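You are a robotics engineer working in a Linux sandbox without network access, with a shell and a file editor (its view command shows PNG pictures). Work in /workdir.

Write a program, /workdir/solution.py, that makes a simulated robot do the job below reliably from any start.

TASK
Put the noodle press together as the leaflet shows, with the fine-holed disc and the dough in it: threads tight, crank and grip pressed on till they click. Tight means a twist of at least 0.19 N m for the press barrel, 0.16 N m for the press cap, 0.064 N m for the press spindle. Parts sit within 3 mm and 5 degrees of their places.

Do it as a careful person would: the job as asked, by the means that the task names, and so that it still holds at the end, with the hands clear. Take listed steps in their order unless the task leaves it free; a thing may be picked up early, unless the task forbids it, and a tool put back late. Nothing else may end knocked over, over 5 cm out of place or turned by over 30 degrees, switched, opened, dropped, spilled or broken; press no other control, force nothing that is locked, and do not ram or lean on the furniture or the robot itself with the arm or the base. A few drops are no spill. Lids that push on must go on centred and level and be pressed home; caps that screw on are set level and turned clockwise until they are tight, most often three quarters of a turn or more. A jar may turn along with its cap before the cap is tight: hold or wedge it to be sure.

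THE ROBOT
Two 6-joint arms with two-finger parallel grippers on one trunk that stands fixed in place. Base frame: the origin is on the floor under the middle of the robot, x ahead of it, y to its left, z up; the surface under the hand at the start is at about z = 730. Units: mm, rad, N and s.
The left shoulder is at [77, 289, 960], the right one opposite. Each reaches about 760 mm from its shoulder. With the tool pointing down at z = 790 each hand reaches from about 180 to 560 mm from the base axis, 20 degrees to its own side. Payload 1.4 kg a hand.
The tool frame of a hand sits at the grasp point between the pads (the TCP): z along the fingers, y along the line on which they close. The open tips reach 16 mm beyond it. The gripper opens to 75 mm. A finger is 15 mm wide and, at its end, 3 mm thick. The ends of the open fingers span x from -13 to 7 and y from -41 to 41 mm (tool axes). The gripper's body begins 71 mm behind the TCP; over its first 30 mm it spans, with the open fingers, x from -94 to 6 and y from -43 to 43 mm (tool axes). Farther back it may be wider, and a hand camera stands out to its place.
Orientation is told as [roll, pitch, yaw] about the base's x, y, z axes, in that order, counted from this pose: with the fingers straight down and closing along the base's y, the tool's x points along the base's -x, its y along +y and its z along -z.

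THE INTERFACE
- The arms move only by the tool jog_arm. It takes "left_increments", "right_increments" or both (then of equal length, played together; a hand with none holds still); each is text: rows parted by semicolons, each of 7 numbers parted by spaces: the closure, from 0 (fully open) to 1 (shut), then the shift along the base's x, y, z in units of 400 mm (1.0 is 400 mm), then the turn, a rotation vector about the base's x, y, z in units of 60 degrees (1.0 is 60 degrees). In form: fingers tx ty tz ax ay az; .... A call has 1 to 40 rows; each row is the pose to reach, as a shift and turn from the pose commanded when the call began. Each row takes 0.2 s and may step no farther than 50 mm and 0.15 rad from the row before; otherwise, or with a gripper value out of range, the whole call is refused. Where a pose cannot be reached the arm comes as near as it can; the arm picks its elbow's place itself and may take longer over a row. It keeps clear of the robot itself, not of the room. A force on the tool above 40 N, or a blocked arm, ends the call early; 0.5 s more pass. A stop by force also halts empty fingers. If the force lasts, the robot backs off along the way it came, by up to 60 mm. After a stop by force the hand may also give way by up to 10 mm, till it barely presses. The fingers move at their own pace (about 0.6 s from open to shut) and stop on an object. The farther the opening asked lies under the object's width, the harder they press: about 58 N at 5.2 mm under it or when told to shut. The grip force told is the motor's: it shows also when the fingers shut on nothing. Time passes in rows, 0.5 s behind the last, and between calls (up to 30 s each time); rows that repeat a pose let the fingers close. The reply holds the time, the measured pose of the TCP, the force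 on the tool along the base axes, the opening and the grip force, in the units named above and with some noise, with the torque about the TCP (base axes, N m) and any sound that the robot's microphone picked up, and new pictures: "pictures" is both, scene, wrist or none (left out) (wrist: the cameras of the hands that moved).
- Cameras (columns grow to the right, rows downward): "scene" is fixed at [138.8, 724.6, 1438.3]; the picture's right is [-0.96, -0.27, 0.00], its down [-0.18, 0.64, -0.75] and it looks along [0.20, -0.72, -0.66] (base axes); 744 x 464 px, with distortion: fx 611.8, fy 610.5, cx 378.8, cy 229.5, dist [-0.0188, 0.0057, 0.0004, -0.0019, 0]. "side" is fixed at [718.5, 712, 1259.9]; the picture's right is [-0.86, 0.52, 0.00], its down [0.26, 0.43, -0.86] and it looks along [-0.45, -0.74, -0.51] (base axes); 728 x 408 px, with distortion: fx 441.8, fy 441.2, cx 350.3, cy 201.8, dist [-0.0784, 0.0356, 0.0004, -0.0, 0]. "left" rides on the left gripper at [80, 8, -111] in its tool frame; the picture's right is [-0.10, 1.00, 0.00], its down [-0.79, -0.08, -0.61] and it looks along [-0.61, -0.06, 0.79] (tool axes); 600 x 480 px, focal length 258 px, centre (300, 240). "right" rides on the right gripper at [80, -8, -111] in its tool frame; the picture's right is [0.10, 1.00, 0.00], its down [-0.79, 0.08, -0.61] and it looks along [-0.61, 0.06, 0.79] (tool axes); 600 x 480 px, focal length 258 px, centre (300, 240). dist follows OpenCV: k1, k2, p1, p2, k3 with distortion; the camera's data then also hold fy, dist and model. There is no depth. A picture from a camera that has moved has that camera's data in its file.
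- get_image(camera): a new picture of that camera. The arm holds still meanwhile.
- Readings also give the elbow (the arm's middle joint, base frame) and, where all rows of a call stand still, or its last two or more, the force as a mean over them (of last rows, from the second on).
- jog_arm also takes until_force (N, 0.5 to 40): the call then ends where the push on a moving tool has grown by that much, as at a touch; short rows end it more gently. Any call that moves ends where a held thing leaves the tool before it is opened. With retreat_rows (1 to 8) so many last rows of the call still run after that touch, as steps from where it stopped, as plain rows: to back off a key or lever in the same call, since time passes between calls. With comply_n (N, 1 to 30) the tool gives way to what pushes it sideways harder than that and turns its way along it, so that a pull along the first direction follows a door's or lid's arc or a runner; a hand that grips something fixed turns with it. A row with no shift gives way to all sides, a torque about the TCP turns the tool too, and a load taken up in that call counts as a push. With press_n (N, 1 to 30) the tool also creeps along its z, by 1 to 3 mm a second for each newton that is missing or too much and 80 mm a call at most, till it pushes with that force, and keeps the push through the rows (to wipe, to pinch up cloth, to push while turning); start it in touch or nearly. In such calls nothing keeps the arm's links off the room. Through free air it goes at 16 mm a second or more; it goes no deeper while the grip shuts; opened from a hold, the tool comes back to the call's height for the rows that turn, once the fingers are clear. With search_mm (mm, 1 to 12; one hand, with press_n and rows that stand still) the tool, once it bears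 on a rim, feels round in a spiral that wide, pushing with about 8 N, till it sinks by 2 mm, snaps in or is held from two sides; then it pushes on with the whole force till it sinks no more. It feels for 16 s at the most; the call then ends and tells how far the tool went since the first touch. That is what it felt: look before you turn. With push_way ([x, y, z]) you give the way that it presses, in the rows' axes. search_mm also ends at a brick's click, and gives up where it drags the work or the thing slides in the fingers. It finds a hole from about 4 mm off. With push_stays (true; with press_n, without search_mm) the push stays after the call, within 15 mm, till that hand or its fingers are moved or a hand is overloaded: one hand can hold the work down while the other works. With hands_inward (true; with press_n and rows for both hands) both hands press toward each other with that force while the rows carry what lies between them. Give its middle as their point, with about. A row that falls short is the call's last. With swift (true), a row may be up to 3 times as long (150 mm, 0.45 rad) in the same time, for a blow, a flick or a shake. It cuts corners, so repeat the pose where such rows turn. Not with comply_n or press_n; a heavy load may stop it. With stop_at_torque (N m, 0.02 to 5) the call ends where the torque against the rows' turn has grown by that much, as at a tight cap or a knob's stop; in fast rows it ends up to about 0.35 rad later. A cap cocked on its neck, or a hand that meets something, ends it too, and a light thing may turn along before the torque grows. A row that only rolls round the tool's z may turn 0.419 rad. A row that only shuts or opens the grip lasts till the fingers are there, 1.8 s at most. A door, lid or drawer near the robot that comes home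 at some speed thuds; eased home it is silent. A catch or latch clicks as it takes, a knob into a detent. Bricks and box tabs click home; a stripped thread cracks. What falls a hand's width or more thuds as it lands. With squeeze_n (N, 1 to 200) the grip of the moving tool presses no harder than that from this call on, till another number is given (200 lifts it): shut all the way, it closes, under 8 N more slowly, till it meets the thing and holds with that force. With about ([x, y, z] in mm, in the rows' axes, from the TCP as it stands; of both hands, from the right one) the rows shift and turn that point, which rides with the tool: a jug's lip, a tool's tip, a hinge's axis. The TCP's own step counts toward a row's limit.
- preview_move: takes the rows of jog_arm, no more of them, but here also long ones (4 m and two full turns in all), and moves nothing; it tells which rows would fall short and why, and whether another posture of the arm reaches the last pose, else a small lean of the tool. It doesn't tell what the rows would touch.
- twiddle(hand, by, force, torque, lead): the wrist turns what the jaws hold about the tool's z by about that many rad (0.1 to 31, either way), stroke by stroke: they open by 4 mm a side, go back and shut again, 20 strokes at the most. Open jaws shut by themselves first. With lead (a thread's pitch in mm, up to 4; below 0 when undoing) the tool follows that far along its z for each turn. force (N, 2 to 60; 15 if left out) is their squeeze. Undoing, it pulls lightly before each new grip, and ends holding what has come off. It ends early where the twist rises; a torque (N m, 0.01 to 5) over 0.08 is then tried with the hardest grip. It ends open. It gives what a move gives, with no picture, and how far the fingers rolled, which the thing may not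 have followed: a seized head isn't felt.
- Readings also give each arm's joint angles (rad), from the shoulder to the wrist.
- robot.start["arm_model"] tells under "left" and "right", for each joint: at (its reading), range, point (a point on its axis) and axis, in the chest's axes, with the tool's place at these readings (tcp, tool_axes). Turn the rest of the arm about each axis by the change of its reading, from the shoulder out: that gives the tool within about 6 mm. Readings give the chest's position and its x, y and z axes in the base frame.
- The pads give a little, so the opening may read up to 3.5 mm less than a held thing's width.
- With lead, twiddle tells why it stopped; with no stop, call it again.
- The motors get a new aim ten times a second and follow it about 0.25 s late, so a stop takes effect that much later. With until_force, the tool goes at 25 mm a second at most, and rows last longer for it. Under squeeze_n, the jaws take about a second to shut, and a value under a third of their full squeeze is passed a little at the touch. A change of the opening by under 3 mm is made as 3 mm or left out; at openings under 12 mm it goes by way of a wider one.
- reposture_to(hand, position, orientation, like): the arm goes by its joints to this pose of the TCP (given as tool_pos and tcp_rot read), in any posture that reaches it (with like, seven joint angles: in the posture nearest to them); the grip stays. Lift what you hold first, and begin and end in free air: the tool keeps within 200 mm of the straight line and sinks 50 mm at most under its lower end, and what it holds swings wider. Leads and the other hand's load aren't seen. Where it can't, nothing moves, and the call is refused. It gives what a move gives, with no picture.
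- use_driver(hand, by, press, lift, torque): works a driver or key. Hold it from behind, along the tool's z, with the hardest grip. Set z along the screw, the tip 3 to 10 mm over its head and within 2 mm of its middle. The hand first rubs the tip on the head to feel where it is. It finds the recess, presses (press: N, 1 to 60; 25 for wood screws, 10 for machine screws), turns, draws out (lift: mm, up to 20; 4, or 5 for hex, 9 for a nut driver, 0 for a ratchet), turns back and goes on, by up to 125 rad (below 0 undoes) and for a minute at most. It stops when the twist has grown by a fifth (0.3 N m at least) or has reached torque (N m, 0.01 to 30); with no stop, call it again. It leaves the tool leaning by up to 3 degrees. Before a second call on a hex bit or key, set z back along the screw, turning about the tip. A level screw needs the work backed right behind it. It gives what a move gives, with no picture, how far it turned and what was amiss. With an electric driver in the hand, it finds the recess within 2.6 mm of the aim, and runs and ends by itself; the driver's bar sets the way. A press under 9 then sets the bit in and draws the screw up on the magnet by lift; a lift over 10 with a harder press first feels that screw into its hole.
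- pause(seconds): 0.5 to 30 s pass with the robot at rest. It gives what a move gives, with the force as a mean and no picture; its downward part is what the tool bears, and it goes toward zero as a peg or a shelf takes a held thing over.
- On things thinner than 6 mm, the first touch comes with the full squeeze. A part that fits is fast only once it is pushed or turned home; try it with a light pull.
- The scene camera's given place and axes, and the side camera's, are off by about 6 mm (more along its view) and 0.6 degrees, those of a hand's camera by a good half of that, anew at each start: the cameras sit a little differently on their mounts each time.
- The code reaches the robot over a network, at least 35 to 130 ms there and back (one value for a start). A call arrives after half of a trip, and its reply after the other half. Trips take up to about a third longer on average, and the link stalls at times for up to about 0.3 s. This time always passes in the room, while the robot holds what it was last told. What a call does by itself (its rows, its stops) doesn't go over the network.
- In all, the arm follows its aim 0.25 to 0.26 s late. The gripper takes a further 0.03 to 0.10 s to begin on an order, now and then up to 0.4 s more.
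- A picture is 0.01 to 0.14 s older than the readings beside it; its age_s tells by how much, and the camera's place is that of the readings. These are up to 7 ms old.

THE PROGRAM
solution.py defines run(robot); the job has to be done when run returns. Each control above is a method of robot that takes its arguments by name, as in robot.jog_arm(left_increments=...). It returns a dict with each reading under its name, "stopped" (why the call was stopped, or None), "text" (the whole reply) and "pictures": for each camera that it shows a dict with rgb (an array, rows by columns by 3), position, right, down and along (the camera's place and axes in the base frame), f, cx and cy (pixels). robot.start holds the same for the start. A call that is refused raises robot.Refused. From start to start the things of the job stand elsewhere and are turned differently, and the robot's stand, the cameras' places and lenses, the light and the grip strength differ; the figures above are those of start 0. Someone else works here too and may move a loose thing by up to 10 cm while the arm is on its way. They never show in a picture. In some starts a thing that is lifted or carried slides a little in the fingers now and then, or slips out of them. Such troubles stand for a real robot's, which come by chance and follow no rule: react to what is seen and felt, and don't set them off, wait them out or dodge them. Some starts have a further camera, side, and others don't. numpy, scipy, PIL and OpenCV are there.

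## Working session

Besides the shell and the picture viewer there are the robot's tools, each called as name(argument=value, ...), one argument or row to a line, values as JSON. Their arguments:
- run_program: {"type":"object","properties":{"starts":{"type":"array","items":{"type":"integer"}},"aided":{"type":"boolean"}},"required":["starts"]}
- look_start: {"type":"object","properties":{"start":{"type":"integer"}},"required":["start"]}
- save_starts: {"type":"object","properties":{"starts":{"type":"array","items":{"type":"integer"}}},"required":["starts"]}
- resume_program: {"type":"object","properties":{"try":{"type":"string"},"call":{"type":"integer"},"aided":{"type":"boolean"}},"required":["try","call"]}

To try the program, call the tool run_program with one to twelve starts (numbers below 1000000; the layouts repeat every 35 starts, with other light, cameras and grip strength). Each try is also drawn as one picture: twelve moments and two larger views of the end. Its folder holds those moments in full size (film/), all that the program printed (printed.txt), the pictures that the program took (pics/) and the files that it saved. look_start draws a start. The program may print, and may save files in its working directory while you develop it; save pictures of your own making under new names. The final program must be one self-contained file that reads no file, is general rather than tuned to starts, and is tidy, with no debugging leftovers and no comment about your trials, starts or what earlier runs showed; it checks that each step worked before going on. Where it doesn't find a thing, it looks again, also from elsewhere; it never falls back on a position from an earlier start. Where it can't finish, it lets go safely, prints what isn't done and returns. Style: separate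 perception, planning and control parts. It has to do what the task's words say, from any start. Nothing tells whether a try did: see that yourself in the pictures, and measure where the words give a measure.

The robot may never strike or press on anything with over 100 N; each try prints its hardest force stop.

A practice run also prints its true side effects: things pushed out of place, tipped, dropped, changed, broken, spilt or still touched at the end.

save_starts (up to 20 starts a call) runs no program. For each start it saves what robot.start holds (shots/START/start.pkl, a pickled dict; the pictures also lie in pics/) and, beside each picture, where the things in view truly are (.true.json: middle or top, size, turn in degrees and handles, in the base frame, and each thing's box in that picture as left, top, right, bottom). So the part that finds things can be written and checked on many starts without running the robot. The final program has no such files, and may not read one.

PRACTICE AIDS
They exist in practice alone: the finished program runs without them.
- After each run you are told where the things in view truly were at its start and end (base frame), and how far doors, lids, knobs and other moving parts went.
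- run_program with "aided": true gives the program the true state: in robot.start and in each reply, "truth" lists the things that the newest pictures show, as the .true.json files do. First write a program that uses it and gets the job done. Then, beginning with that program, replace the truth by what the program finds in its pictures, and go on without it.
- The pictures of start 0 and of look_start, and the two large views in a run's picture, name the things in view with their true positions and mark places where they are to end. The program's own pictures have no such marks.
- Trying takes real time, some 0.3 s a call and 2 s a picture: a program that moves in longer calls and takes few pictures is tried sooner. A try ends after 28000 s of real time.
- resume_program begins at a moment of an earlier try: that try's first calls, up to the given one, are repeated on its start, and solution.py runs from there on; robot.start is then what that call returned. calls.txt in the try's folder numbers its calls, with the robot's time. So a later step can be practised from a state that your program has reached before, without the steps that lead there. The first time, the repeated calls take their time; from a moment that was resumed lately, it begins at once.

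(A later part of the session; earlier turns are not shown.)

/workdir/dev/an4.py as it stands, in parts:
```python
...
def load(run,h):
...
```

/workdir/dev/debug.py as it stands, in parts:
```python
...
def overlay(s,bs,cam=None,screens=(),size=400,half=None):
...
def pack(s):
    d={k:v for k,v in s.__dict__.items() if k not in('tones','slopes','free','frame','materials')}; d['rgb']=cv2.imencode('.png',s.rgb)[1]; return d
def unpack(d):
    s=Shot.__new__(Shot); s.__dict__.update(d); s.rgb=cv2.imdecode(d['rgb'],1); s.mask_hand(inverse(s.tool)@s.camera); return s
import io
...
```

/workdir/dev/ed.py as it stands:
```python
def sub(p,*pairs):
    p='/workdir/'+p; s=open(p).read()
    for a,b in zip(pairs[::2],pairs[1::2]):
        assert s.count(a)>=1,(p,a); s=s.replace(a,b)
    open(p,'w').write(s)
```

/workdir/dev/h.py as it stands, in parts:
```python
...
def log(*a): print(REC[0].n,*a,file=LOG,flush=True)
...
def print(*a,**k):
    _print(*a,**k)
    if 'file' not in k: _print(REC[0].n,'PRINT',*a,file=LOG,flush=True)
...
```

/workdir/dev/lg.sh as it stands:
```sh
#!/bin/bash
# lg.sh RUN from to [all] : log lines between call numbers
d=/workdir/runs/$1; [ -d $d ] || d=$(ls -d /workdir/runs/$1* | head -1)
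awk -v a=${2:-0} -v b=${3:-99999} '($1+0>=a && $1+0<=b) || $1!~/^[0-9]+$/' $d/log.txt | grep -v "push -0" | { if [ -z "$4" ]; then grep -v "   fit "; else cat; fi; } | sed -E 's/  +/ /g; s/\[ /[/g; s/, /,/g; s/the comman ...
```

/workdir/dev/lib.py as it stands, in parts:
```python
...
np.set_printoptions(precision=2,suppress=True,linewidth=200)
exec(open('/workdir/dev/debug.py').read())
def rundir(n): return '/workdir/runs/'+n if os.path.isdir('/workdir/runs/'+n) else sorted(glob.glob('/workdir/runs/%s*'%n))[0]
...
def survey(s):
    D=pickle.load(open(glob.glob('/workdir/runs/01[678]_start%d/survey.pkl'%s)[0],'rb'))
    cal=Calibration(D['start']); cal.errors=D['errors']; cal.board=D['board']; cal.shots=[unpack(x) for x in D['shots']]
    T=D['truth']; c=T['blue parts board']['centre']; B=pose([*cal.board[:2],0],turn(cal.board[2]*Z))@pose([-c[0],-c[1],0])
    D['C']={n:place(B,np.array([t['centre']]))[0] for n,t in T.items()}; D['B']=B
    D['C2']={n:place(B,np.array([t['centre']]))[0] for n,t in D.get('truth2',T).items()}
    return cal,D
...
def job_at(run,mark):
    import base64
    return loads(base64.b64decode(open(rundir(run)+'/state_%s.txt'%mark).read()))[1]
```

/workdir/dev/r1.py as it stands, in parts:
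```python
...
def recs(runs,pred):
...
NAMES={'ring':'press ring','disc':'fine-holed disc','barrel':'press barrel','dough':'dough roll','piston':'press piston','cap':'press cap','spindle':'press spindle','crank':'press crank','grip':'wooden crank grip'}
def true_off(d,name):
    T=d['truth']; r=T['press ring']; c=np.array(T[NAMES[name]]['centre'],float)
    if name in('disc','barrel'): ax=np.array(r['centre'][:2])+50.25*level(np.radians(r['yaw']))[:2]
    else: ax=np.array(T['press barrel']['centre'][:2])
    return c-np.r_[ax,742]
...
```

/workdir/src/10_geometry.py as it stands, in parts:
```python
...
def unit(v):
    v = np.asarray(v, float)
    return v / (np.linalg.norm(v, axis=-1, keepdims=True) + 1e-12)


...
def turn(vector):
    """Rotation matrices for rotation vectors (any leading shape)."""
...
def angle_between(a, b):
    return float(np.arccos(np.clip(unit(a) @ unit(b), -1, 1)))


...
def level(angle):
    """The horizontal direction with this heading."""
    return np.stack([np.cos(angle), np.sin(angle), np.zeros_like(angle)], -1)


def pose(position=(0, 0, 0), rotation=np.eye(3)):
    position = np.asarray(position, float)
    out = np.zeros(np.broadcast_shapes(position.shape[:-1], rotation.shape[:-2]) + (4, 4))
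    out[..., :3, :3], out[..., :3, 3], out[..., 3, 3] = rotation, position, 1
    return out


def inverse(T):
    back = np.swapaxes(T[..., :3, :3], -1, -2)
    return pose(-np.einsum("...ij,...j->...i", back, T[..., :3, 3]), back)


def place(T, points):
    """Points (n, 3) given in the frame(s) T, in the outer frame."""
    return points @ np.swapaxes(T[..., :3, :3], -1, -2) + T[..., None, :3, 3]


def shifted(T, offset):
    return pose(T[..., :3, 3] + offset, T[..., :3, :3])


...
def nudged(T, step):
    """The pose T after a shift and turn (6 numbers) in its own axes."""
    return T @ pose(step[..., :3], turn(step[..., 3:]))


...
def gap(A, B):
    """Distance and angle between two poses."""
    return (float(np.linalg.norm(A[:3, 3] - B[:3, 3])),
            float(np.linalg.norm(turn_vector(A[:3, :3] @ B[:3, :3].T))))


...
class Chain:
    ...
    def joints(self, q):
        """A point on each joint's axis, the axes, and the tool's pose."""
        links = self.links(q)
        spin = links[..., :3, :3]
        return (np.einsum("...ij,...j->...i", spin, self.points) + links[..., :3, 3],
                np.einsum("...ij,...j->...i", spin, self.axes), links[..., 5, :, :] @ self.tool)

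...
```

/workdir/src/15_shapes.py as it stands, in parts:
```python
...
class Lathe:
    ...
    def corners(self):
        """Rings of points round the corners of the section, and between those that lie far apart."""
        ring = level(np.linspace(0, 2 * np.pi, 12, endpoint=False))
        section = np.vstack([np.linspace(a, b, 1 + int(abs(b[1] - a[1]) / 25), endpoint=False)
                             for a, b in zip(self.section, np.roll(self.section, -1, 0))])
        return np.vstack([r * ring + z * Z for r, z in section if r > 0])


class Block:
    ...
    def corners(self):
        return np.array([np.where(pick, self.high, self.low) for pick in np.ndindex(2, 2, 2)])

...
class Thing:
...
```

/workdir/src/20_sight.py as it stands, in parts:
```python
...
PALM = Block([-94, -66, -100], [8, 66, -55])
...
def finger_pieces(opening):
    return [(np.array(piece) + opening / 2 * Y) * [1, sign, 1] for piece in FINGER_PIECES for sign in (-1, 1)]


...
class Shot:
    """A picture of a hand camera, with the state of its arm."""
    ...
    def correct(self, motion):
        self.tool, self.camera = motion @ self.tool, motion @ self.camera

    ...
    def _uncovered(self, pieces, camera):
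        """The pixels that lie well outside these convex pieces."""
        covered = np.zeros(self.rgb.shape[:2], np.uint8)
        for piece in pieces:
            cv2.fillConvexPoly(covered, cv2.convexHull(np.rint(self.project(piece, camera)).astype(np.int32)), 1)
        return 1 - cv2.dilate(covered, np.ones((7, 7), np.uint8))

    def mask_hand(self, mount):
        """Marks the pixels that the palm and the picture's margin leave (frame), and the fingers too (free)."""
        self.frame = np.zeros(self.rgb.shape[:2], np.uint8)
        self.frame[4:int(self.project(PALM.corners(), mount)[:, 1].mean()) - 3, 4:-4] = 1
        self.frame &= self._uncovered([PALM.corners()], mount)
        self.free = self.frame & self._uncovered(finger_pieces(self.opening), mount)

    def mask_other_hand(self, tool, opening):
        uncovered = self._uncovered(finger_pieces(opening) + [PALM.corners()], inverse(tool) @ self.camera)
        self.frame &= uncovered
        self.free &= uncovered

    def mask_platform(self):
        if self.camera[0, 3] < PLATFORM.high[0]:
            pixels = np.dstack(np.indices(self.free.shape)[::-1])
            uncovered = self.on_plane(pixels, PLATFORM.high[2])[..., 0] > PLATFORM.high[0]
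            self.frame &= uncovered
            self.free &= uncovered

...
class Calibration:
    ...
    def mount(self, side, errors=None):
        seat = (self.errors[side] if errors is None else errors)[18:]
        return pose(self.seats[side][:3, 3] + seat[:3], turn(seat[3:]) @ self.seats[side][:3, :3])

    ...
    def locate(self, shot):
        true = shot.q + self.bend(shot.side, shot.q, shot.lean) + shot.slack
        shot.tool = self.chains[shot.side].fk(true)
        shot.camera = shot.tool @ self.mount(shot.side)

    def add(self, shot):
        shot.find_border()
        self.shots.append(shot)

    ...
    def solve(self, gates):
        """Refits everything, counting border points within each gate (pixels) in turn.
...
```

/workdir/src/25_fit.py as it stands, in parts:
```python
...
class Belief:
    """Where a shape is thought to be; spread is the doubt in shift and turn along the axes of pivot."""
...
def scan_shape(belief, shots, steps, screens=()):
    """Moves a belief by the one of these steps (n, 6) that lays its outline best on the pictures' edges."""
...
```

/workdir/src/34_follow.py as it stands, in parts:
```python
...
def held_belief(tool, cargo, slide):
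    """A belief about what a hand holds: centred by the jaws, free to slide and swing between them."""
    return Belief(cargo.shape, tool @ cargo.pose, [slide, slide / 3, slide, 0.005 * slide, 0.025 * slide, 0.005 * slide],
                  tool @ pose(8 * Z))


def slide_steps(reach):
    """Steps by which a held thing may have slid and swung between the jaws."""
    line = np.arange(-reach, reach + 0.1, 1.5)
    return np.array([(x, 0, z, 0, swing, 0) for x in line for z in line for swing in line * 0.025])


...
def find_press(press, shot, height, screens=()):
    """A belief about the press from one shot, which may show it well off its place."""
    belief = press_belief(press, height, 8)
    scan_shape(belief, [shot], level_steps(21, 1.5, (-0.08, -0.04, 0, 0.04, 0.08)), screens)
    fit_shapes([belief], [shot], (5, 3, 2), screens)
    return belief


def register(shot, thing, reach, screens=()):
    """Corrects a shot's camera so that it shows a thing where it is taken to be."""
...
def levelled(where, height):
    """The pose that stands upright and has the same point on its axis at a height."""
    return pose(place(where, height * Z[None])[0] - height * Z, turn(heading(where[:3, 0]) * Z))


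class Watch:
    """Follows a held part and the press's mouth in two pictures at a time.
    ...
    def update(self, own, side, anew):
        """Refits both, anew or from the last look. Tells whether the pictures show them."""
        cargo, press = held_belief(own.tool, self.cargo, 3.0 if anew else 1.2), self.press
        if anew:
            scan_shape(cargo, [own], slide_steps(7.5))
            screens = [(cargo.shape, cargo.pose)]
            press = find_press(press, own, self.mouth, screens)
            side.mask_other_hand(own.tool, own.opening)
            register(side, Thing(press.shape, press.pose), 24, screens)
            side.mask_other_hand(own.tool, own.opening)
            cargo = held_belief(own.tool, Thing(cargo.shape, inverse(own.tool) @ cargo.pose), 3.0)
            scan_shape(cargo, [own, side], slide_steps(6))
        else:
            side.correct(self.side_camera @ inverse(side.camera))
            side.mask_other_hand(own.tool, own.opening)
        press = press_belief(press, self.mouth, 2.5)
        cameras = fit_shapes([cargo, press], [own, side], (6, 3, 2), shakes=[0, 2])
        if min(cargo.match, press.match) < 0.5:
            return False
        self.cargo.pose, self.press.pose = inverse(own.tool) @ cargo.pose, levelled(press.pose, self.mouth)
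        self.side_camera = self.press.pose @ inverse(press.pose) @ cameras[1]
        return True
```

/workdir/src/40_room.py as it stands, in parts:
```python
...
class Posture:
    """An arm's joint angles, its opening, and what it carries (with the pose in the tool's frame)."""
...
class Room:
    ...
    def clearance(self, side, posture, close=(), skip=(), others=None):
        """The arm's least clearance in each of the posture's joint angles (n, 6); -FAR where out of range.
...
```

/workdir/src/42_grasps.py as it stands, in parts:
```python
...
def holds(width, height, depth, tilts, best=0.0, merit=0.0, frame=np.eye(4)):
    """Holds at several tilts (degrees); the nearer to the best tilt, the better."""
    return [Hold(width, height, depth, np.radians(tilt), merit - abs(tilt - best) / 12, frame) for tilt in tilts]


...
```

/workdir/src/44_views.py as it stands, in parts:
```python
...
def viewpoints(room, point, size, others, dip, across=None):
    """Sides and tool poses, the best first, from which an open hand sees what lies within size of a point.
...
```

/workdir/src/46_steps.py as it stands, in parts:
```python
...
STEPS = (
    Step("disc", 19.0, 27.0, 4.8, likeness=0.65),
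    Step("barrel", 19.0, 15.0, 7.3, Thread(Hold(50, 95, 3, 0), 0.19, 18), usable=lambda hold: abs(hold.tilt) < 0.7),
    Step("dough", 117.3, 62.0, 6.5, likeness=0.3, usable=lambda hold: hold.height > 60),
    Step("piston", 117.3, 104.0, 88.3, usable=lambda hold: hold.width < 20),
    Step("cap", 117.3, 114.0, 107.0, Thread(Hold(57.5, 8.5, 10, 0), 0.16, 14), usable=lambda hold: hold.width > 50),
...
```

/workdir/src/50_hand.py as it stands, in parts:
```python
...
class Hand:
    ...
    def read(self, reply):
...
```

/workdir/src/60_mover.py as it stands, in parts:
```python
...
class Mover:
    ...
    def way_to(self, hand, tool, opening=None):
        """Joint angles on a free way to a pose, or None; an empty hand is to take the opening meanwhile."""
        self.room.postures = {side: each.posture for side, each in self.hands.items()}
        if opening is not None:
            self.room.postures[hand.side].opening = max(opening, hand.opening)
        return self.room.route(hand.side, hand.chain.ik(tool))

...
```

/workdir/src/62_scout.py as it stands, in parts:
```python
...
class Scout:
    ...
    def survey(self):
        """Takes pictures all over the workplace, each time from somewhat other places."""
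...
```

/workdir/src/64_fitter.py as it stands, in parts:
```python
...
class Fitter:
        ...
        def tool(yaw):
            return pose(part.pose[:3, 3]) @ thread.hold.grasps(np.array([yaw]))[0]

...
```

```bash
cd /workdir; sed -n '/^class Chain/,$p' src/10_geometry.py; grep -n "^def \|^class \|^[A-Z_, ]* =" src/10_geometry.py src/15_shapes.py src/20_sight.py src/30_find.py src/32_tell.py | cut -d: -f3- | cut -c1-110; sed -n '/^SHAPES/,/^}/p' src/15_shapes.py
```

```text
class Chain:
    """Forward and inverse kinematics of one arm, from the robot's description of it."""

    MOVING = [0, 1, 3, 4, 5, 6]
    LINK_KG = np.array([0.0, 1.4, 1.0, 0.45, 0.35, 0.7])

    def __init__(self, start, side):
        model = start["arm_model"][side]
        chest = np.array(start["chest position"])
        self.zero = np.array(model["at"])[self.MOVING]
        self.low, self.high = np.array(model["range"])[self.MOVING].T
        self.points = np.array(model["point"])[self.MOVING] + chest
        self.axes = unit(np.array(model["axis"])[self.MOVING])
        tool_axes = Rotation.from_matrix(np.array(model["tool_axes"]).T).as_matrix()
        self.tool = pose(np.array(model["tcp"]) + chest, tool_axes)
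        self.base = self.points[0]
        along = (self.points[4] - self.points[5]) @ self.axes[5]
        self.wrist = self.points[5] + along * self.axes[5]

    def links(self, q):
        """How each link has moved from the described posture: (..., 6, 4, 4)."""
        spin = turn((np.asarray(q) - self.zero)[..., None] * self.axes)
        out = pose(self.points - np.einsum("...ij,...j->...i", spin, self.points), spin)
        for j in range(1, 6):
            out[..., j, :, :] = out[..., j - 1, :, :] @ out[..., j, :, :]
        return out

    def fk(self, q):
        return self.links(q)[..., 5, :, :] @ self.tool

    def joints(self, q):
        """A point on each joint's axis, the axes, and the tool's pose."""
        links = self.links(q)
        spin = links[..., :3, :3]
        return (np.einsum("...ij,...j->...i", spin, self.points) + links[..., :3, 3],
                np.einsum("...ij,...j->...i", spin, self.axes), links[..., 5, :, :] @ self.tool)

    def torques(self, q, force, point):
        """The joints' torques (N m) from a force that acts at a point."""
        points, axes, _ = self.joints(q)
        return 1e-3 * np.cross(axes, point - points) @ force

    def gravity(self, q):
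        """The joints' torques (N m) from the arm's own weight."""
        points, axes, tool = self.joints(q)
        ends = np.concatenate([points[..., 1:, :], (points[..., 5, :] + 60 * tool[..., :3, 2])[..., None, :]], -2)
        weights = 9.81 * self.LINK_KG
        moment = np.cumsum((weights[:, None] * (points + ends) / 2)[..., ::-1, :], -2)[..., ::-1, :]
        carried = np.cumsum(weights[::-1])[::-1]
        return 1e-3 * np.sum(axes * np.cross(moment - carried[..., None] * points, -Z), -1)

    def ik(self, T):
        """Joint angles for tool poses, elbow up; NaN where the arm is too short."""
        def about(axis, a, b):
            return np.arctan2(np.cross(a, b) @ axis, np.sum(a * b, -1) - (a @ axis) * (b @ axis))

        def rotated(axis, angle, v):
            return np.einsum("...ij,...j->...i", turn(angle[..., None] * axis), v)

        def in_range(j, angle):
            middle = (self.low[j] + self.high[j]) / 2 - self.zero[j]
            return middle + wrap(angle - middle)

        a, p = self.axes, self.points
        n = a[1]
        motion = T @ inverse(self.tool)
        wrist = place(motion, self.wrist[None])[..., 0, :]
        t1 = in_range(0, about(a[0], self.wrist - p[0], wrist - p[0]))
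        wrist = p[0] + rotated(a[0], -t1, wrist - p[0])
        rest = turn(-t1[..., None] * a[0]) @ motion[..., :3, :3]
        roll_axis = rest @ a[5]
        peak = np.arctan2(n @ np.cross(a[4], a[5]), n @ a[5])
        t5 = peak - np.sign(peak) * np.arccos(np.clip(roll_axis @ n, -1, 1))
        pitch = about(n, rotated(a[4], t5, a[5]), roll_axis)
        roll = turn(-t5[..., None] * a[4]) @ turn(-pitch[..., None] * n) @ rest
        t6 = in_range(5, about(a[5], a[4], roll @ a[4]))
        reach = wrist - rotated(n, pitch, self.wrist - p[3]) - p[1]
        upper, fore = p[2] - p[1], p[3] - p[2]
        bend = about(n, upper, fore)
        lu, lf = np.linalg.norm(upper), np.linalg.norm(fore)
        with np.errstate(invalid="ignore"):
            t3 = np.arccos((np.sum(reach ** 2, -1) - lu ** 2 - lf ** 2) / (2 * lu * lf)) - bend
        t2 = about(n, upper + rotated(n, t3, fore), reach)
        return self.zero + np.stack([t1, t2, t3, in_range(3, pitch - t2 - t3), t5, t6], -1)

    def room(self, q):
        """The least distance (rad) of any joint to its end; -1 where there is no posture."""
        return np.nan_to_num(np.minimum(q - self.low, self.high - q).min(-1), nan=-1.0)
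X, Y, Z = np.eye(3)
FINGERS_DOWN = np.diag([-1.0, 1.0, -1.0])
def unit(v):
def wrap(angle, period=2 * np.pi):
def turn(vector):
def turn_vector(rotation):
def turn_onto(a, b):
def angle_between(a, b):
def heading(v):
def level(angle):
def pose(position=(0, 0, 0), rotation=np.eye(3)):
def inverse(T):
def place(T, points):
def shifted(T, offset):
def at_height(T, height):
def turned(T, vector, about):
def nudged(T, step):
def blend(A, B, shares):
def gap(A, B):
def unspun(T, like):
def hand_axes(yaw, pitch=0.0):
class Chain:
    MOVING = [0, 1, 3, 4, 5, 6]
    LINK_KG = np.array([0.0, 1.4, 1.0, 0.45, 0.35, 0.7])
class Lathe:
    GRID, RIM = 0.25, 12.0
class Block:
class Shape:
class Thing:
BOARD_TOP, TABLE_TOP = 742.0, 730.0
BOARD_HALF = np.array([180.0, 430.0])
ALONG_X = pose(rotation=turn(np.pi / 2 * Y))
SHAPES = {
SIDES = ("left", "right")
MIRROR = {"left": np.array([1.0, -1.0, 1.0]), "right": np.ones(3)}
FULL_OPENING = 75.0
FINGER_EDGES = np.array([[[8.1, 62.2, -59.5], [4.9, 41.2, 1.2]],
FINGER_PIECES = ([(7, 0, 16), (-10, 0, 16), (7, 4, 16), (-10, 4, 16), (7, 0, -20), (-40, 0, -20), (7, 12, -20)
PALM = Block([-94, -66, -100], [8, 66, -55])
PLATFORM = Block([-150, -440, 780], [158, 440, 858])
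def other_side(side):
def finger_pieces(opening):
def sample(image, pixels):
def ramp(values, none, full):
def peak_offset(values, index):
class Shot:
class Calibration:
    EXPECTED = np.r_[np.zeros(6), np.array([0, 1, 1, 4, 4, 0, -2.8, -1, -0.3, -1.4, -1.7, -0.7]) * 1e-3, np.ze
    SPREAD = np.r_[np.full(6, 0.03), np.array([0.1, 1.5, 3, 6, 8, 0.1] + [1.0] * 6) * 1e-3, [3.0] * 3, [0.005]
    SLACK = 0.002
def read_pose(reply, side):
YELLOW, RED, PLAIN = np.eye(3)
UPRIGHT, UPSIDE_DOWN, ON_SIDE, ON_FLANK = np.eye(3), turn(np.pi * X), turn(np.pi / 2 * Y), turn(np.pi / 2 * X)
class Rest:
LOOKS = {
class Sighting(Thing):
def floor_height(local, spread=0.0):
class Volume:
    CELL = 3.5
    LOW, HIGH = np.array([-250.0, -490.0, -14.0]), np.array([330.0, 490.0, 130.0])
def resting_belief(thing, shift=8.0, spin=0.15, tilt=0.008):
def nearest_shots(thing, shots, count):
def end_for_end(thing):
def confirm(sighting, shots):
def find_parts(board_pose, shots, wanted, known=()):
def hole_count(disc, shot):
def knurl_lead(barrel, shots):
SHAPES = {
    "ring": Shape(Lathe([(19, 0), (29.3, 0), (30.5, 1.3), (30.5, 19), (26.8, 19), (25.3, 16.5), (25.3, 5.5), (19, 5.5)]),
                  Block([29, -5.5, 5], [46, 5.5, 14]),
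                  Lathe([(0, 46), (7.5, 46), (9.5, 60), (9.5, 121), (7, 131), (0, 131)], pose([0, 0, 9.5]) @ ALONG_X)),
    "disc": Shape(Lathe([(0, 0), (24.5, 0), (24.5, 2.3), (0, 2.3)])),
    "barrel": Shape(Lathe([(22, 0), (25, 0), (25, 110), (23.7, 110), (22, 107)])),
    "dough": Shape(Lathe([(0, 0), (18.3, 0), (20.5, 2.5), (20.5, 79.5), (18.3, 82), (0, 82)])),
    "piston": Shape(Lathe([(0, 0), (20, 0), (21.3, 1.5), (21.3, 11.5), (8, 11.5), (8, 24), (0, 24)])),
    "cap": Shape(Lathe([(25.5, 0), (28.6, 0), (28.6, 12), (27, 15), (11.8, 15), (11.8, 30), (7.2, 30), (5.6, 27), (5.6, 11), (25.5, 11)])),
    "spindle": Shape(Lathe([(0, 0), (5, 0), (5, 97), (10.6, 97), (10.6, 109), (0, 109)]),
                     Block([-4.5, -4.5, 109], [4.5, 4.5, 119])),
    "post": Shape(Lathe([(0, 0), (12.5, 0), (12.5, 10), (0, 10)])),
    "bar": Shape(Block([-13, -3.5, 0], [55, 3.5, 8])),
    "block": Shape(Block([-16, -16, 0], [16, 16, 35])),
    "crank": Shape(Block([-9.5, -9.5, 0], [9.5, 9.5, 10.5]), Block([9, -5.8, 0], [59.5, 5.8, 6]),
                   Lathe([(0, 6), (4, 6), (4, 25), (2.7, 28), (0, 28)], pose([53, 0, 0])),
                   holes=[Block([-4.9, -4.9, -0.01], [4.9, 4.9, 10.51])]),
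    "grip": Shape(Lathe([(4.5, 0), (8, 0), (10.3, 3), (10.3, 21.5), (11.2, 29), (6.8, 35), (0, 35), (0, 23), (4.5, 23)])),
}
SHAPES["press"] = SHAPES["ring"].joined(SHAPES["barrel"], pose(7.3 * Z))
```

```bash
cd /workdir/dev; cat r1.py r2.py im.py; W=200 ./lg.sh 026_start4 228 233 all
```

```text
from lib import *
import sys
def recs(runs,pred):
    for r in runs:
        for b in pickle.load(open(rundir(r)+'/fits.pkl','rb')):
            d=loads(b)
            if pred(d):
                shots=[]
                for x in d['shots']:
                    x=dict(x); fr,fm=x.pop('free'),x.pop('frame'); s=unpack(x); n=s.rgb.shape[0]*s.rgb.shape[1]
                    s.free=np.unpackbits(fr)[:n].reshape(s.rgb.shape[:2]); s.frame=np.unpackbits(fm)[:n].reshape(s.rgb.shape[:2]); shots.append(s)
                d['shots']=shots; d['run']=r
                d['prior']=[Belief(b.shape,p[2]@b.offset,p[1],p[2]) for b,p in zip(d['bs'],d['pre'])]
                yield d
NAMES={'ring':'press ring','disc':'fine-holed disc','barrel':'press barrel','dough':'dough roll','piston':'press piston','cap':'press cap','spindle':'press spindle','crank':'press crank','grip':'wooden crank grip'}
def true_off(d,name):
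    T=d['truth']; r=T['press ring']; c=np.array(T[NAMES[name]]['centre'],float)
    if name in('disc','barrel'): ax=np.array(r['centre'][:2])+50.25*level(np.radians(r['yaw']))[:2]
    else: ax=np.array(T['press barrel']['centre'][:2])
    return c-np.r_[ax,742]
if __name__=='__main__':
    for d in recs(['024_start%d'%s for s in(0,1,15,22)],lambda d:len(d['bs'])==2):
        print(d['run'],d['n'],d['label'],[s.side for s in d['shots']],d['prior'][0].spread[:3],end=' | ')
from r1 import *
ims=[]; MOUTH={s.name:s.mouth for s in STEPS}
for d in recs(['024_start%d'%s for s in(0,1,15,22)],lambda d:len(d['bs'])==2 and d['pre'][0][1][0]!=1.5):
    name=d['label'].split('_')[0]; own,side=d['shots']; cargo,press=d['prior']; t=time.time(); wide=cargo.spread[0]==3
    if not wide and d['n']%2: continue
    cargo.spread=cargo.spread/cargo.spread[0]*2; press=press_belief(Thing(press.shape,press.pose),MOUTH[name],6)
    scan_shape(cargo,[own],slide_steps(6))
    scan_shape(press,[own],level_steps(18,1.5,(-0.06,0,0.06)),[(cargo.shape,cargo.pose)])
    fit_shapes([cargo,press],[own],(5,3,2)); m0=(cargo.match,press.match)
    c0=side.camera.copy(); m=register(side,Thing(press.shape.joined(cargo.shape,inverse(press.pose)@cargo.pose),press.pose),24)
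    mid=Thing(cargo.shape,cargo.pose).middle; sh=place(side.camera@inverse(c0),mid[None])[0]-mid
    cams=fit_shapes([cargo,press],[own,side],(5,3,2),shakes=[0,2])
    L=levelled(press.pose,MOUTH[name]); off=Thing(cargo.shape,cargo.pose).middle-L[:3,3]
    print(d['run'][9:],d['n'],name,'W' if wide else '-','own %.2f %.2f side %.2f |%.0f| both %.2f %.2f'%(*m0,m,np.linalg.norm(sh),cargo.match,press.match),'err',(off-true_off(d,name)).round(1),'%.1fs'%(time.time()-t))
    ims.append((d['run'][9:],d['n'],np.hstack([overlay(s,[cargo,press],c,size=320) for s,c in zip(d['shots'],cams)])))
pickle.dump(ims,open('/tmp/ims.pkl','wb'))
import pickle,sys,cv2,numpy as np
ims={'%s:%s'%(a,b):im for a,b,im in pickle.load(open('/tmp/ims.pkl','rb'))}
L=[ims[k] for k in sys.argv[1:]]
for k,i in zip(sys.argv[1:],L): cv2.putText(i,k,(3,14),0,0.5,(0,0,255),1)
w=max(1,1300//L[0].shape[1]); L+=[L[0]*0]*(-len(L)%w); cv2.imwrite('v/a.jpg',np.vstack([np.hstack(L[i:i+w]) for i in range(0,len(L),w)]),[1,90])
228 fit barrel [-0.2 0.6 -0.1] [-0.2 0.4 0.1] m 0.69 s 1.00
228 picked right pos [411.1 49.6 834.8] F [0.5 1.6 -5.3] T [0.05 -0.08 0. ] w 49.0 gf 51.6 barrel [405,55,809] y-141 t4 [752,866]
233 fit ring [1.1 1.4 2.2] [-0. 0.1 -0.5] m 0.87 s 0.81
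233 fit ring [-3.2 1.8 5.4] [0.4 0.4 -0.9] m 0.73 s 1.00
233 fit barrel [-5.9 0.2 -5.1] [1.1 6.8 -0.7] m 0.56 s 0.99
233 fit ring [0.1 -0.3 -0.4] [-0. -0. -0.] m 0.79 s 1.00
233 off [-0.7 -4.3 30.9] [-2.3 2. -105.1] F [3.3 2.5 -2.4] barrel [354,-181,845] y-176 t3 [788,902]; ring [364,-132,751] y-103 t0 [742,761]
```

```bash
cd /workdir/dev; cat > r4.py <<'E'
from r1 import *
MOUTH={s.name:s.mouth for s in STEPS}
def cases(runs):
    for run in runs:
        held={}
        for d in recs([run],lambda d:(len(d['bs'])==2 and d['pre'][0][1][0]!=1.2) or (len(d['bs'])==1 and d['pre'][0][1][0]==3.0 and d['pre'][0][1][1]==1.0)):
            name=d['label'].split('_')[0]
            if len(d['bs'])==1: held[name]=inverse(d['shots'][0].tool)@d['prior'][0].pose if 0 else inverse(d['shots'][0].tool)@d['bs'][0].pose; continue
            if name in held and d['pre'][0][1][1]==1.0: yield d,name,held[name]
if __name__=='__main__':
    ims=[]; rng=np.random.default_rng(0); S=float(sys.argv[1]) if sys.argv[1:] else 0
    for d,name,held in cases(['026_start%d'%s for s in(0,1,4,15,19,22)]):
        own,side=d['shots']; t=time.time(); b,p=d['bs']
        if S: held=pose(8*Z)@nudged(np.eye(4),rng.normal(0,[2*S,0,2*S,0,0.05*S,0]))@pose(-8*Z)@held
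        cargo=Thing(b.shape,held); press=Thing(p.shape,shifted(levelled(p.pose,MOUTH[name]),np.r_[rng.normal(0,4,2),0]))
        side.correct(pose(rng.normal(0,4,3)))
        w=Watch(cargo,press,MOUTH[name]); ok=w.update(own,side,True)
        if not ok: print(d['run'][9:],d['n'],name,'FAILED'); continue
        P=own.tool@cargo.pose; off=Thing(cargo.shape,P).middle-press.pose[:3,3]; T=d['truth'][NAMES[name]]
        print(d['run'][9:],d['n'],name,'err',(off-true_off(d,name)).round(1),'tilt %.1f true %s'%(np.degrees(angle_between(P[:3,2],Z)),T['tilt']),'was %.1f'%np.degrees(angle_between(b.pose[:3,2],Z)),'%.1fs'%(time.time()-t))
        bs=[Belief(cargo.shape,P,np.ones(6)),Belief(press.shape,press.pose,np.ones(6))]
        ims.append((d['run'][9:],d['n'],np.hstack([overlay(s,bs,c,size=320) for s,c in zip(d['shots'],(own.camera,w.side_camera))])))
    pickle.dump(ims,open('/tmp/ims.pkl','wb'))
E
python3 - <<'E'
from ed import sub
sub('src/34_follow.py','''            scan_shape(cargo, [own], slide_steps(7.5))
            screens = [(cargo.shape, cargo.pose)]
            press = find_press(press, own, self.mouth, screens)
            side.mask_other_hand(own.tool, own.opening)
            register(side, Thing(press.shape, press.pose), 24, screens)
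            side.mask_other_hand(own.tool, own.opening)
            cargo = held_belief(own.tool, Thing(cargo.shape, inverse(own.tool) @ cargo.pose), 3.0)
            scan_shape(cargo, [own, side], slide_steps(6))
''','''            screens = [(cargo.shape, cargo.pose)]
            press = find_press(press, own, self.mouth, screens)
            side.mask_other_hand(own.tool, own.opening)
            register(side, Thing(press.shape, press.pose), 24, screens)
            side.mask_other_hand(own.tool, own.opening)
            scan_shape(cargo, [own, side], slide_steps(9))
''')
E
OMP_NUM_THREADS=1 python3 r4.py > /tmp/a & OMP_NUM_THREADS=1 python3 r4.py 1 > /tmp/b; wait; paste /tmp/a <(cut -d' ' -f4- /tmp/b) | sed -E 's/ +/ /g'
```

```text
0 55 disc err [-0.1 0.2 0.7] tilt 1.1 true 0 was 1.1 0.5s	err [-0.1 0.2 0.8] tilt 1.1 true 0 was 1.1 0.5s
0 157 barrel err [-1.2 -0.3 1.1] tilt 0.7 true 1 was 0.8 0.5s	err [-1.4 -0.4 1.2] tilt 0.8 true 1 was 0.8 0.5s
0 221 dough err [3. 0.2 1.9] tilt 3.9 true 2 was 3.5 0.6s	err [ 3. -0.2 1.9] tilt 4.3 true 2 was 3.5 0.7s
1 67 disc err [ 1.7 0. -1.1] tilt 0.6 true 2 was 0.5 0.4s	err [ 1.9 0.1 -1.6] tilt 0.4 true 2 was 0.5 0.4s
1 161 barrel err [-0.2 -1.7 -0. ] tilt 4.0 true 1 was 1.1 0.6s	err [ 0.2 -1.2 0.4] tilt 2.8 true 1 was 1.1 0.6s
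4 55 disc err [ 2. 1. -0.] tilt 0.7 true 1 was 0.7 0.4s	err [1.9 0.9 0.1] tilt 0.7 true 1 was 0.7 0.4s
4 233 barrel err [ 0.6 -0.7 1.8] tilt 2.9 true 3 was 2.6 0.5s	err [ 0.6 -0.7 1.7] tilt 2.8 true 3 was 2.6 0.5s
15 67 disc err [-0.3 0.3 -0.1] tilt 1.7 true 1 was 1.3 0.4s	err [-0.3 0.3 -0.2] tilt 1.6 true 1 was 1.3 0.4s
15 92 barrel err [-1. 0.6 0.7] tilt 2.8 true 3 was 2.8 0.6s	err [-1. 0.6 0.7] tilt 2.8 true 3 was 2.8 0.6s
15 268 dough err [ 0.9 -0.1 2.7] tilt 3.7 true 2 was 3.5 0.6s	err [0.9 0.1 2.7] tilt 3.4 true 2 was 3.5 0.7s
15 323 piston err [-0.2 0.2 1. ] tilt 1.9 true 2 was 1.8 0.7s	err [-0.2 0.1 0.9] tilt 1.7 true 2 was 1.8 0.7s
15 367 cap err [-0.7 0.3 0.6] tilt 1.2 true 3 was 1.2 0.8s	err [-0.8 0.3 0.6] tilt 1.1 true 3 was 1.2 0.8s
19 127 disc err [ 3.4 0. -3.5] tilt 2.8 true 1 was 0.8 0.4s	err [ 2. -0.1 -1.3] tilt 0.7 true 1 was 0.8 0.4s
19 175 barrel err [ 1.1 -1.5 1.6] tilt 1.6 true 3 was 0.8 0.5s	err [ 0.6 -1.9 1.3] tilt 0.5 true 3 was 0.8 0.5s
22 68 disc err [ 0.5 -0.6 -1.1] tilt 2.5 true 1 was 2.4 0.4s	err [ 0.5 -0.5 -1.1] tilt 2.5 true 1 was 2.4 0.4s
22 170 barrel err [ 0.1 -1.6 1.1] tilt 5.2 true 5 was 5.2 0.5s	err [ 0.1 -1.5 1.2] tilt 5.2 true 5 was 5.2 0.5s
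```

```bash
cd /workdir/dev; OMP_NUM_THREADS=1 python3 r4.py > /tmp/a; python3 im.py 4:233 1:161 19:175 19:127
```

```text
(no output)
```

View /workdir/dev/v/a.jpg

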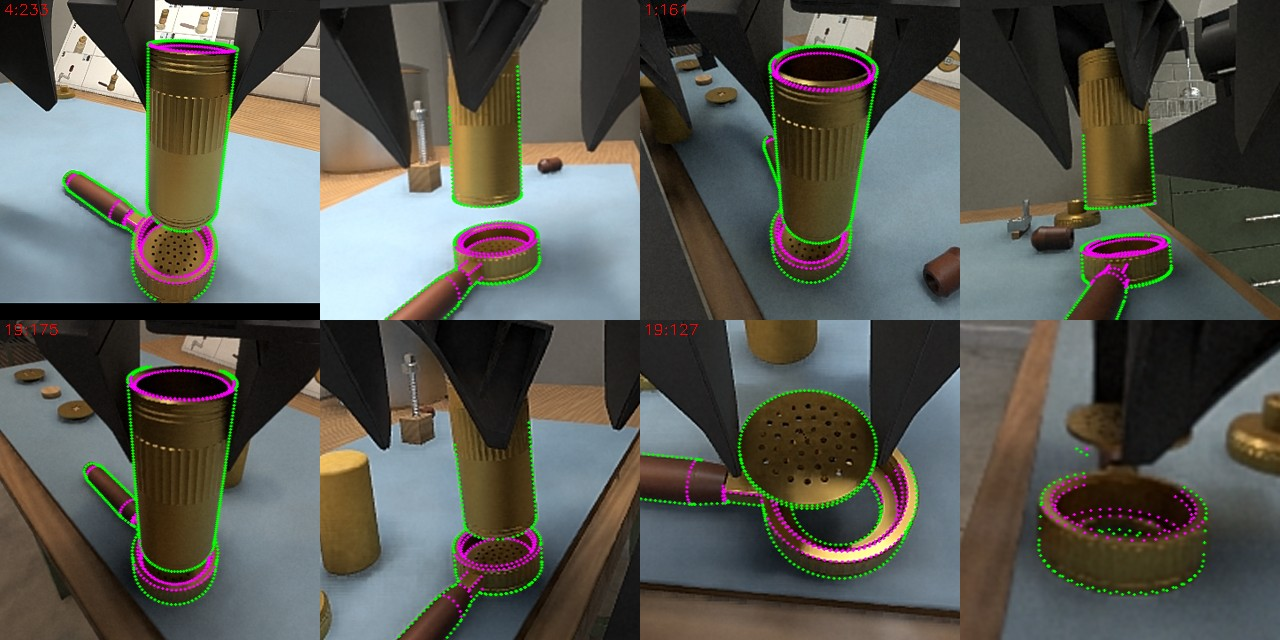

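```bash
cd /workdir; sed -n '/^FINGER_PIECES/,/^def sample/p' src/20_sight.py; sed -n '/^class Shot/,/def find_border/p' src/20_sight.py
```

```text
FINGER_PIECES = ([(7, 0, 16), (-10, 0, 16), (7, 4, 16), (-10, 4, 16), (7, 0, -20), (-40, 0, -20), (7, 12, -20), (-40, 8, -20)],
                 [(7, 0, -20), (-40, 0, -20), (7, 12, -20), (-40, 8, -20), (7, 26, -48), (7, 26, -74), (7, 0, -74),
                  (-62, 0, -42), (-94, 0, -74), (-94, 26, -74)])
PALM = Block([-94, -66, -100], [8, 66, -55])
PLATFORM = Block([-150, -440, 780], [158, 440, 858])


def other_side(side):
    return SIDES[1 - SIDES.index(side)]


def finger_pieces(opening):
    return [(np.array(piece) + opening / 2 * Y) * [1, sign, 1] for piece in FINGER_PIECES for sign in (-1, 1)]


def sample(image, pixels):
class Shot:
    """A picture of a hand camera, with the state of its arm."""

    def __init__(self, side, picture, q, lean, opening):
        self.side, self.q, self.lean, self.opening = side, q, lean, opening
        self.rgb = picture["rgb"]
        self.focal, self.centre = picture["f"], np.array([picture["cx"], picture["cy"]])
        self.slack = np.zeros(6)
        self.tool = self.camera = self.frame = self.free = None
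        self.border = np.zeros((0, 4))

    def project(self, points, camera=None):
        camera = self.camera if camera is None else camera
        local = (points - camera[:3, 3]) @ camera[:3, :3]
        return self.centre + self.focal * local[..., :2] / np.maximum(local[..., 2:], 1.0)

    def correct(self, motion):
        self.tool, self.camera = motion @ self.tool, motion @ self.camera

    def local_rays(self, pixels):
        return unit(np.concatenate([(pixels - self.centre) / self.focal, np.ones(pixels.shape[:-1] + (1,))], -1))

    def on_plane(self, pixels, height):
        """Where the rays of these pixels meet a level plane."""
        rays = self.local_rays(pixels) @ self.camera[:3, :3].T
        return self.camera[:3, 3] + rays * (height - self.camera[2, 3]) / np.minimum(rays[..., 2:], -1e-3)

    def sees(self, pixels):
        """Whether these pixels lie in the picture and clear of the hand."""
        return sample(self.free, pixels) > 0

    def before_fingers(self, points):
        """Whether these points lie in the picture between the jaws or in front of them."""
        x, y, _ = place(inverse(self.tool), points).T
        return ((np.abs(y) < self.opening / 2 + 1.5) | (x > 9)) & (sample(self.frame, self.project(points)) > 0)

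    def _uncovered(self, pieces, camera):
        """The pixels that lie well outside these convex pieces."""
        covered = np.zeros(self.rgb.shape[:2], np.uint8)
        for piece in pieces:
            cv2.fillConvexPoly(covered, cv2.convexHull(np.rint(self.project(piece, camera)).astype(np.int32)), 1)
        return 1 - cv2.dilate(covered, np.ones((7, 7), np.uint8))

    def mask_hand(self, mount):
        """Marks the pixels that the palm and the picture's margin leave (frame), and the fingers too (free)."""
        self.frame = np.zeros(self.rgb.shape[:2], np.uint8)
        self.frame[4:int(self.project(PALM.corners(), mount)[:, 1].mean()) - 3, 4:-4] = 1
        self.frame &= self._uncovered([PALM.corners()], mount)
        self.free = self.frame & self._uncovered(finger_pieces(self.opening), mount)

    def mask_other_hand(self, tool, opening):
        uncovered = self._uncovered(finger_pieces(opening) + [PALM.corners()], inverse(tool) @ self.camera)
        self.frame &= uncovered
        self.free &= uncovered

    def mask_platform(self):
        if self.camera[0, 3] < PLATFORM.high[0]:
            pixels = np.dstack(np.indices(self.free.shape)[::-1])
            uncovered = self.on_plane(pixels, PLATFORM.high[2])[..., 0] > PLATFORM.high[0]
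            self.frame &= uncovered
            self.free &= uncovered

    @cached_property
    def tones(self):
        """Colour against the board's: (linear picture, warmth, yellowness, brightness)."""
        image = cv2.GaussianBlur(self.rgb.astype(np.float32), (0, 0), 0.7) + 6
        warmth = np.log(image[..., 0] / image[..., 2])
        lit = (self.free > 0) & (image[..., 1] > 0.6 * np.median(image[self.free > 0][:, 1]))
        coolest = np.percentile(warmth[lit], 8)
        image /= np.median(image[lit & (warmth < coolest + 0.08)], 0)
        red, green, blue = np.moveaxis(np.log(image), -1, 0)
        return image, red - blue, green - 0.6 * red - 0.4 * blue, green

    @cached_property
    def materials(self):
        """How much each pixel looks like brass or dough, like dark wood, like the table and like the board."""
        _, warmth, yellowness, _ = self.tones
        yellow = ramp(warmth, 0.3, 0.55) * ramp(yellowness, -0.025, 0.015)
        red = ramp(yellowness, -0.10, -0.15)
        board = ramp(warmth, 0.2, 0.08) * ramp(yellowness, -0.04, -0.02) * (self.rgb.min(2) < 245)
        return np.dstack([yellow, red, ramp(warmth, 0.45, 0.65) * (1 - yellow) * (1 - red), board]).astype(np.float32)

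    @cached_property
    def slopes(self):
        """The slopes of warmth and of light, each along the columns and the rows."""
        image = cv2.GaussianBlur(self.tones[0], (0, 0), 1.1)
        light = image.mean(2)
        return np.dstack([cv2.Sobel(channel, cv2.CV_32F, *way) / (8 * light + 2)
                          for channel in (image[..., 0] - image[..., 2], light) for way in ((1, 0), (0, 1))])

    def find_border(self):
```

```bash
cd /workdir/dev; python3 - <<'E'
from ed import sub
sub('src/20_sight.py','''        uncovered = self._uncovered(finger_pieces(opening) + [PALM.corners()], inverse(tool) @ self.camera)
        self.frame &= uncovered
        self.free &= uncovered
''','''        """Takes out the pixels that the other hand covers, but for a finger behind what it holds."""
        camera = inverse(tool) @ self.camera
        pieces = [piece for piece in finger_pieces(opening) if np.sign(piece[:, 1].sum()) * unit(camera[:3, 3])[1] > -0.5]
        self.own_masks = self.own_masks or (self.frame, self.free)
        self.frame, self.free = self._uncovered(pieces + [PALM.corners()], camera) & self.own_masks
''','self.tool = self.camera = self.frame = self.free = None','self.tool = self.camera = self.frame = self.free = self.own_masks = None')
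s=open('debug.py').read()
s=s.replace("('tones','slopes','free','frame','materials')","('tones','slopes','free','frame','materials','own_masks')").replace("s=Shot.__new__(Shot); s.__dict__.update(d);","s=Shot.__new__(Shot); s.own_masks=None; s.__dict__.update(d);")
open('debug.py','w').write(s)
s=open('r4.py').read()
s=s.replace("        side.correct(pose","        side.mask_hand(inverse(side.tool)@side.camera); side.mask_platform()\n        side.correct(pose")
open('r4.py','w').write(s)
E
OMP_NUM_THREADS=1 python3 r4.py > /tmp/a & OMP_NUM_THREADS=1 python3 r4.py 1 > /tmp/b; wait; paste /tmp/a <(cut -d' ' -f4- /tmp/b) | sed -E 's/ +/ /g; s/was [0-9.]+ [0-9.]+s//g'
```

```text
0 55 disc err [-0.2 0.2 0.8] tilt 1.1 true 0 	err [-0.1 0.2 0.8] tilt 1.1 true 0 
0 157 barrel err [-1.2 -0.3 1.1] tilt 0.7 true 1 	err [-1.3 -0.3 1.2] tilt 0.8 true 1 
0 221 dough err [2.9 2. 2.1] tilt 2.6 true 2 	err [2.9 1.7 1.1] tilt 1.2 true 2 
1 67 disc err [ 1.5 0. -0.6] tilt 0.8 true 2 	err [ 1.6 0. -0.9] tilt 0.7 true 2 
1 161 barrel err [ 0.8 -0.3 0.7] tilt 1.1 true 1 	err [ 0.3 -1. 0.4] tilt 2.6 true 1 
4 55 disc err [1.3 0.6 0.4] tilt 0.8 true 1 	err [1.2 0.6 0.5] tilt 0.8 true 1 
4 233 barrel err [ 0.6 -0.7 1.8] tilt 2.9 true 3 	err [ 0.6 -0.7 1.7] tilt 2.9 true 3 
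15 67 disc err [-0.3 0.3 -0.1] tilt 1.7 true 1 	err [-0.3 0.3 -0.1] tilt 1.7 true 1 
15 92 barrel err [-1. 0.6 0.7] tilt 2.8 true 3 	err [-1. 0.6 0.7] tilt 2.8 true 3 
15 268 dough err [0.8 0.1 2.5] tilt 3.2 true 2 	err [0.8 0.1 2.5] tilt 3.0 true 2 
15 323 piston err [-0.2 0.3 1. ] tilt 2.0 true 2 	err [-0.2 0.2 1. ] tilt 1.9 true 2 
15 367 cap err [-0.8 0.3 0.7] tilt 1.2 true 3 	err [-0.8 0.2 0.7] tilt 1.2 true 3 
19 127 disc err [ 1.3 -0.1 -0. ] tilt 1.2 true 1 	err [ 1.4 -0.1 -0.1] tilt 1.1 true 1 
19 175 barrel err [ 1.1 -1.4 1.6] tilt 1.7 true 3 	err [ 0.7 -1.8 1.2] tilt 0.6 true 3 
22 68 disc err [-0.2 0.9 -0.2] tilt 1.9 true 1 	err [-0.1 0.8 -0.3] tilt 2.0 true 1 
22 170 barrel err [ 0.1 -1.5 1.2] tilt 5.2 true 5 	err [ 0.1 -1.5 1.2] tilt 5.2 true 5 
```

```bash
cd /workdir/dev; sed -n '/def find_border/,/^class Calibration/p' ../src/20_sight.py; cat > r5.py <<'E'
from r1 import *
s=int(sys.argv[1]); cal,D=survey(s)
R=list(recs(['026_start%d'%s],lambda d:d['label']=='ring' or d['label'].endswith('_ring')))
seen={}
for d in R:
    for x in d['shots']: seen.setdefault((x.side,x.q.round(4).tobytes()),(d,x))
L=list(seen.values())
def errs():
    out=[]; T0=D['truth']['blue parts board']['centre']; B=pose([*cal.board[:2],0],turn(cal.board[2]*Z))@pose([-T0[0],-T0[1],0])
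    for d,x in L:
        b=d['bs'][-1]; k=d['shots'].index(x); rel=inverse(d['cams'][k])@b.pose
        x.slack=getattr(x,'slack2',np.zeros(6)); cal.locate(x); r=d['truth']['press ring']; ax=place(B,np.r_[np.array(r['centre'][:2])+50.25*level(np.radians(r['yaw']))[:2],742][None])[0]
        out.append((x.camera@rel)[:3,3]-ax)
    return np.array(out)
e0=errs(); n0=len(cal.shots); c0=[x.camera for d,x in L]
t=time.time()
for d,x in L: x.mask_hand(cal.mount(x.side)); cal.add(x)
t1=time.time(); print(cal.solve((15,8,5,3,2)),'%.1f %.1f'%(t1-t,time.time()-t1))
for d,x in L: x.slack2=x.slack*0
e1=errs()
for (d,x),a,b,c in list(zip(L,e0,e1,c0))[::2]: print(d['n'],x.side,len(x.border),a.round(0),b.round(0),'turn %.1f'%np.degrees(gap(c,x.camera)[1]))
print('rms',np.sqrt((e0**2).mean(0)),np.sqrt((e1**2).mean(0)))
E
OMP_NUM_THREADS=1 python3 r5.py 1 > /tmp/a & OMP_NUM_THREADS=1 python3 r5.py 15 > /tmp/b; wait; cat /tmp/a; tail -22 /tmp/b
```

```text
    def find_border(self):
        """Finds points where the blue board borders on the wooden table, with outward normals."""
        image, warmth, yellowness, brightness = self.tones
        blue = cv2.morphologyEx(((warmth < 0.3) & (brightness > -1.0)).astype(np.uint8), cv2.MORPH_OPEN, np.ones((3, 3)))
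        outlines = [c[::4, 0] for c in cv2.findContours(blue, cv2.RETR_LIST, cv2.CHAIN_APPROX_NONE)[0] if len(c) > 60]
        if not outlines:
            return
        pixels = np.vstack(outlines).astype(float)
        soft = cv2.GaussianBlur(blue.astype(np.float32), (0, 0), 2.5)
        normals = -unit(np.stack([sample(cv2.Sobel(soft, cv2.CV_32F, *d), pixels) for d in ((1, 0), (0, 1))], -1))
        steps = np.arange(-4, 5.1, 0.5)
        across = pixels[:, None] + steps[:, None] * normals[:, None]
        colours = sample(image, across)
        profile = colours[..., 2] - colours[..., 0]
        inner, outer = profile[:, :3].mean(1), profile[:, -3:].mean(1)
        share = np.clip((profile - outer[:, None]) / np.maximum(inner - outer, 1e-3)[:, None], 0, 1)
        edge = pixels + (steps[0] - 0.25 + 0.5 * share.sum(1))[:, None] * normals
        good = (self.sees(across).all(1) & (sample(warmth, pixels - 7 * normals) < 0.17)
                & (sample(warmth, across[:, -1]) > 0.55) & (sample(yellowness, across[:, -1]) < 0.05))
        self.border = np.c_[edge, normals][good]


class Calibration:
{'left': 2453, 'right': 1958} 0.3 0.5
45 left 163 [-1. -0.  0.] [-2.  2.  0.] turn 0.5
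52 left 169 [ 1. -5. 28.] [ 1. -1. 28.] turn 0.5
67 right 126 [ 1. -2.  8.] [ 1. -3.  6.] turn 0.5
77 left 284 [-2. -6.  3.] [-2. -3.  2.] turn 0.5
90 right 159 [0. 8. 3.] [-1.  6.  3.] turn 0.3
161 right 183 [0. 8. 5.] [-2.  5.  4.] turn 0.4
166 right 165 [0. 9. 3.] [-2.  5.  2.] turn 0.4
172 right 153 [0. 9. 3.] [-2.  5.  2.] turn 0.5
251 left 93 [ 3. -9.  0.] [-1. -3. -0.] turn 0.4
369 left 95 [ 3. -8.  1.] [-1. -1. -0.] turn 0.4
rms [1.98 6.97 8.59] [1.42 3.8  8.19]
52 right 192 [-1.  3. 36.] [-2.  3. 37.] turn 0.7
67 left 170 [-2. -1.  4.] [0. 2. 2.] turn 0.7
79 right 174 [-0.  1.  1.] [-0.  1.  1.] turn 0.7
92 right 191 [-0.  1.  2.] [ 1. -1.  0.] turn 0.8
97 right 174 [-1.  2. -1.] [ 1.  0. -3.] turn 0.9
106 right 187 [-1.  2. -2.] [ 1.  0. -3.] turn 0.9
116 left 78 [3. 1. 1.] [ 5.  4. -2.] turn 0.6
256 right 297 [-1.  3.  1.] [-4.  2.  0.] turn 0.7
268 left 180 [-1. -0.  3.] [1. 4. 0.] turn 0.8
273 left 186 [-2. -2. -1.] [ 2.  2. -3.] turn 0.8
283 left 180 [-2. -2. -1.] [ 1.  2. -3.] turn 0.8
293 left 193 [-2. -1. -1.] [ 1.  3. -3.] turn 0.8
301 left 179 [-2. -1. -1.] [ 1.  3. -3.] turn 0.8
311 left 194 [-3. -1.  3.] [-0.  3.  1.] turn 0.7
323 right 141 [ 1. -0. -0.] [-1. -3. -1.] turn 0.6
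332 left 201 [-4. -1.  3.] [-1.  3.  1.] turn 0.8
342 left 206 [-4. -1.  4.] [-1.  3.  1.] turn 0.8
355 right 245 [-0.  2. -1.] [ 0.  2. -2.] turn 0.6
367 right 271 [-1.  3.  3.] [-1.  2.  2.] turn 0.6
372 right 271 [-2.  2.  2.] [-2.  1.  1.] turn 0.6
379 right 264 [-2.  2.  2.] [-2.  2.  1.] turn 0.6
rms [2.03 1.67 6.81] [1.81 2.51 7.02]
```

```bash
cd /workdir/dev; cat > t1.py <<'E'
from lib import *
j=job_at('026_start19','disc_over'); L=pickle.load(open(rundir('026_start19')+'/log.pkl','rb'))
room=j.room; H=j.mover.hands
for n in (64,123):
    for h in H.values(): h.read(L[n])
    h=H['left']; print(h.pose[:3,3],H['right'].pose[:3,3],h.pose[:3,0],h.pose[:3,2])
    V=viewpoints(room,np.array([270,-103,761.]),60,{'right':h.posture},0.45,h.pose[:3,0]-0.7*h.pose[:3,2])
    for s,t in V: print(t[:3,3].round(),t[:3,2],j.mover.way_to(H['right'],t,75) is not None)
    room.postures={s:x.posture for s,x in H.items()}; print('start',room.clearance('right',Posture(H['right'].joints[None])))
E
python3 t1.py
```

```text
[269.   -99.89 798.66] [ 237.82 -401.74  986.04] [0.43 0.9  0.03] [ 0.    0.03 -1.  ]
start [34.13]
[ 268.27 -103.3   793.34] [ 241.46 -403.11  989.28] [-0.99 -0.16 -0.  ] [ 0.    0.01 -1.  ]
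[ 245. -241.  881.] [ 0.08  0.76 -0.64] True
[ 247. -228.  956.] [ 0.05  0.5  -0.87] True
start [36.75]
```

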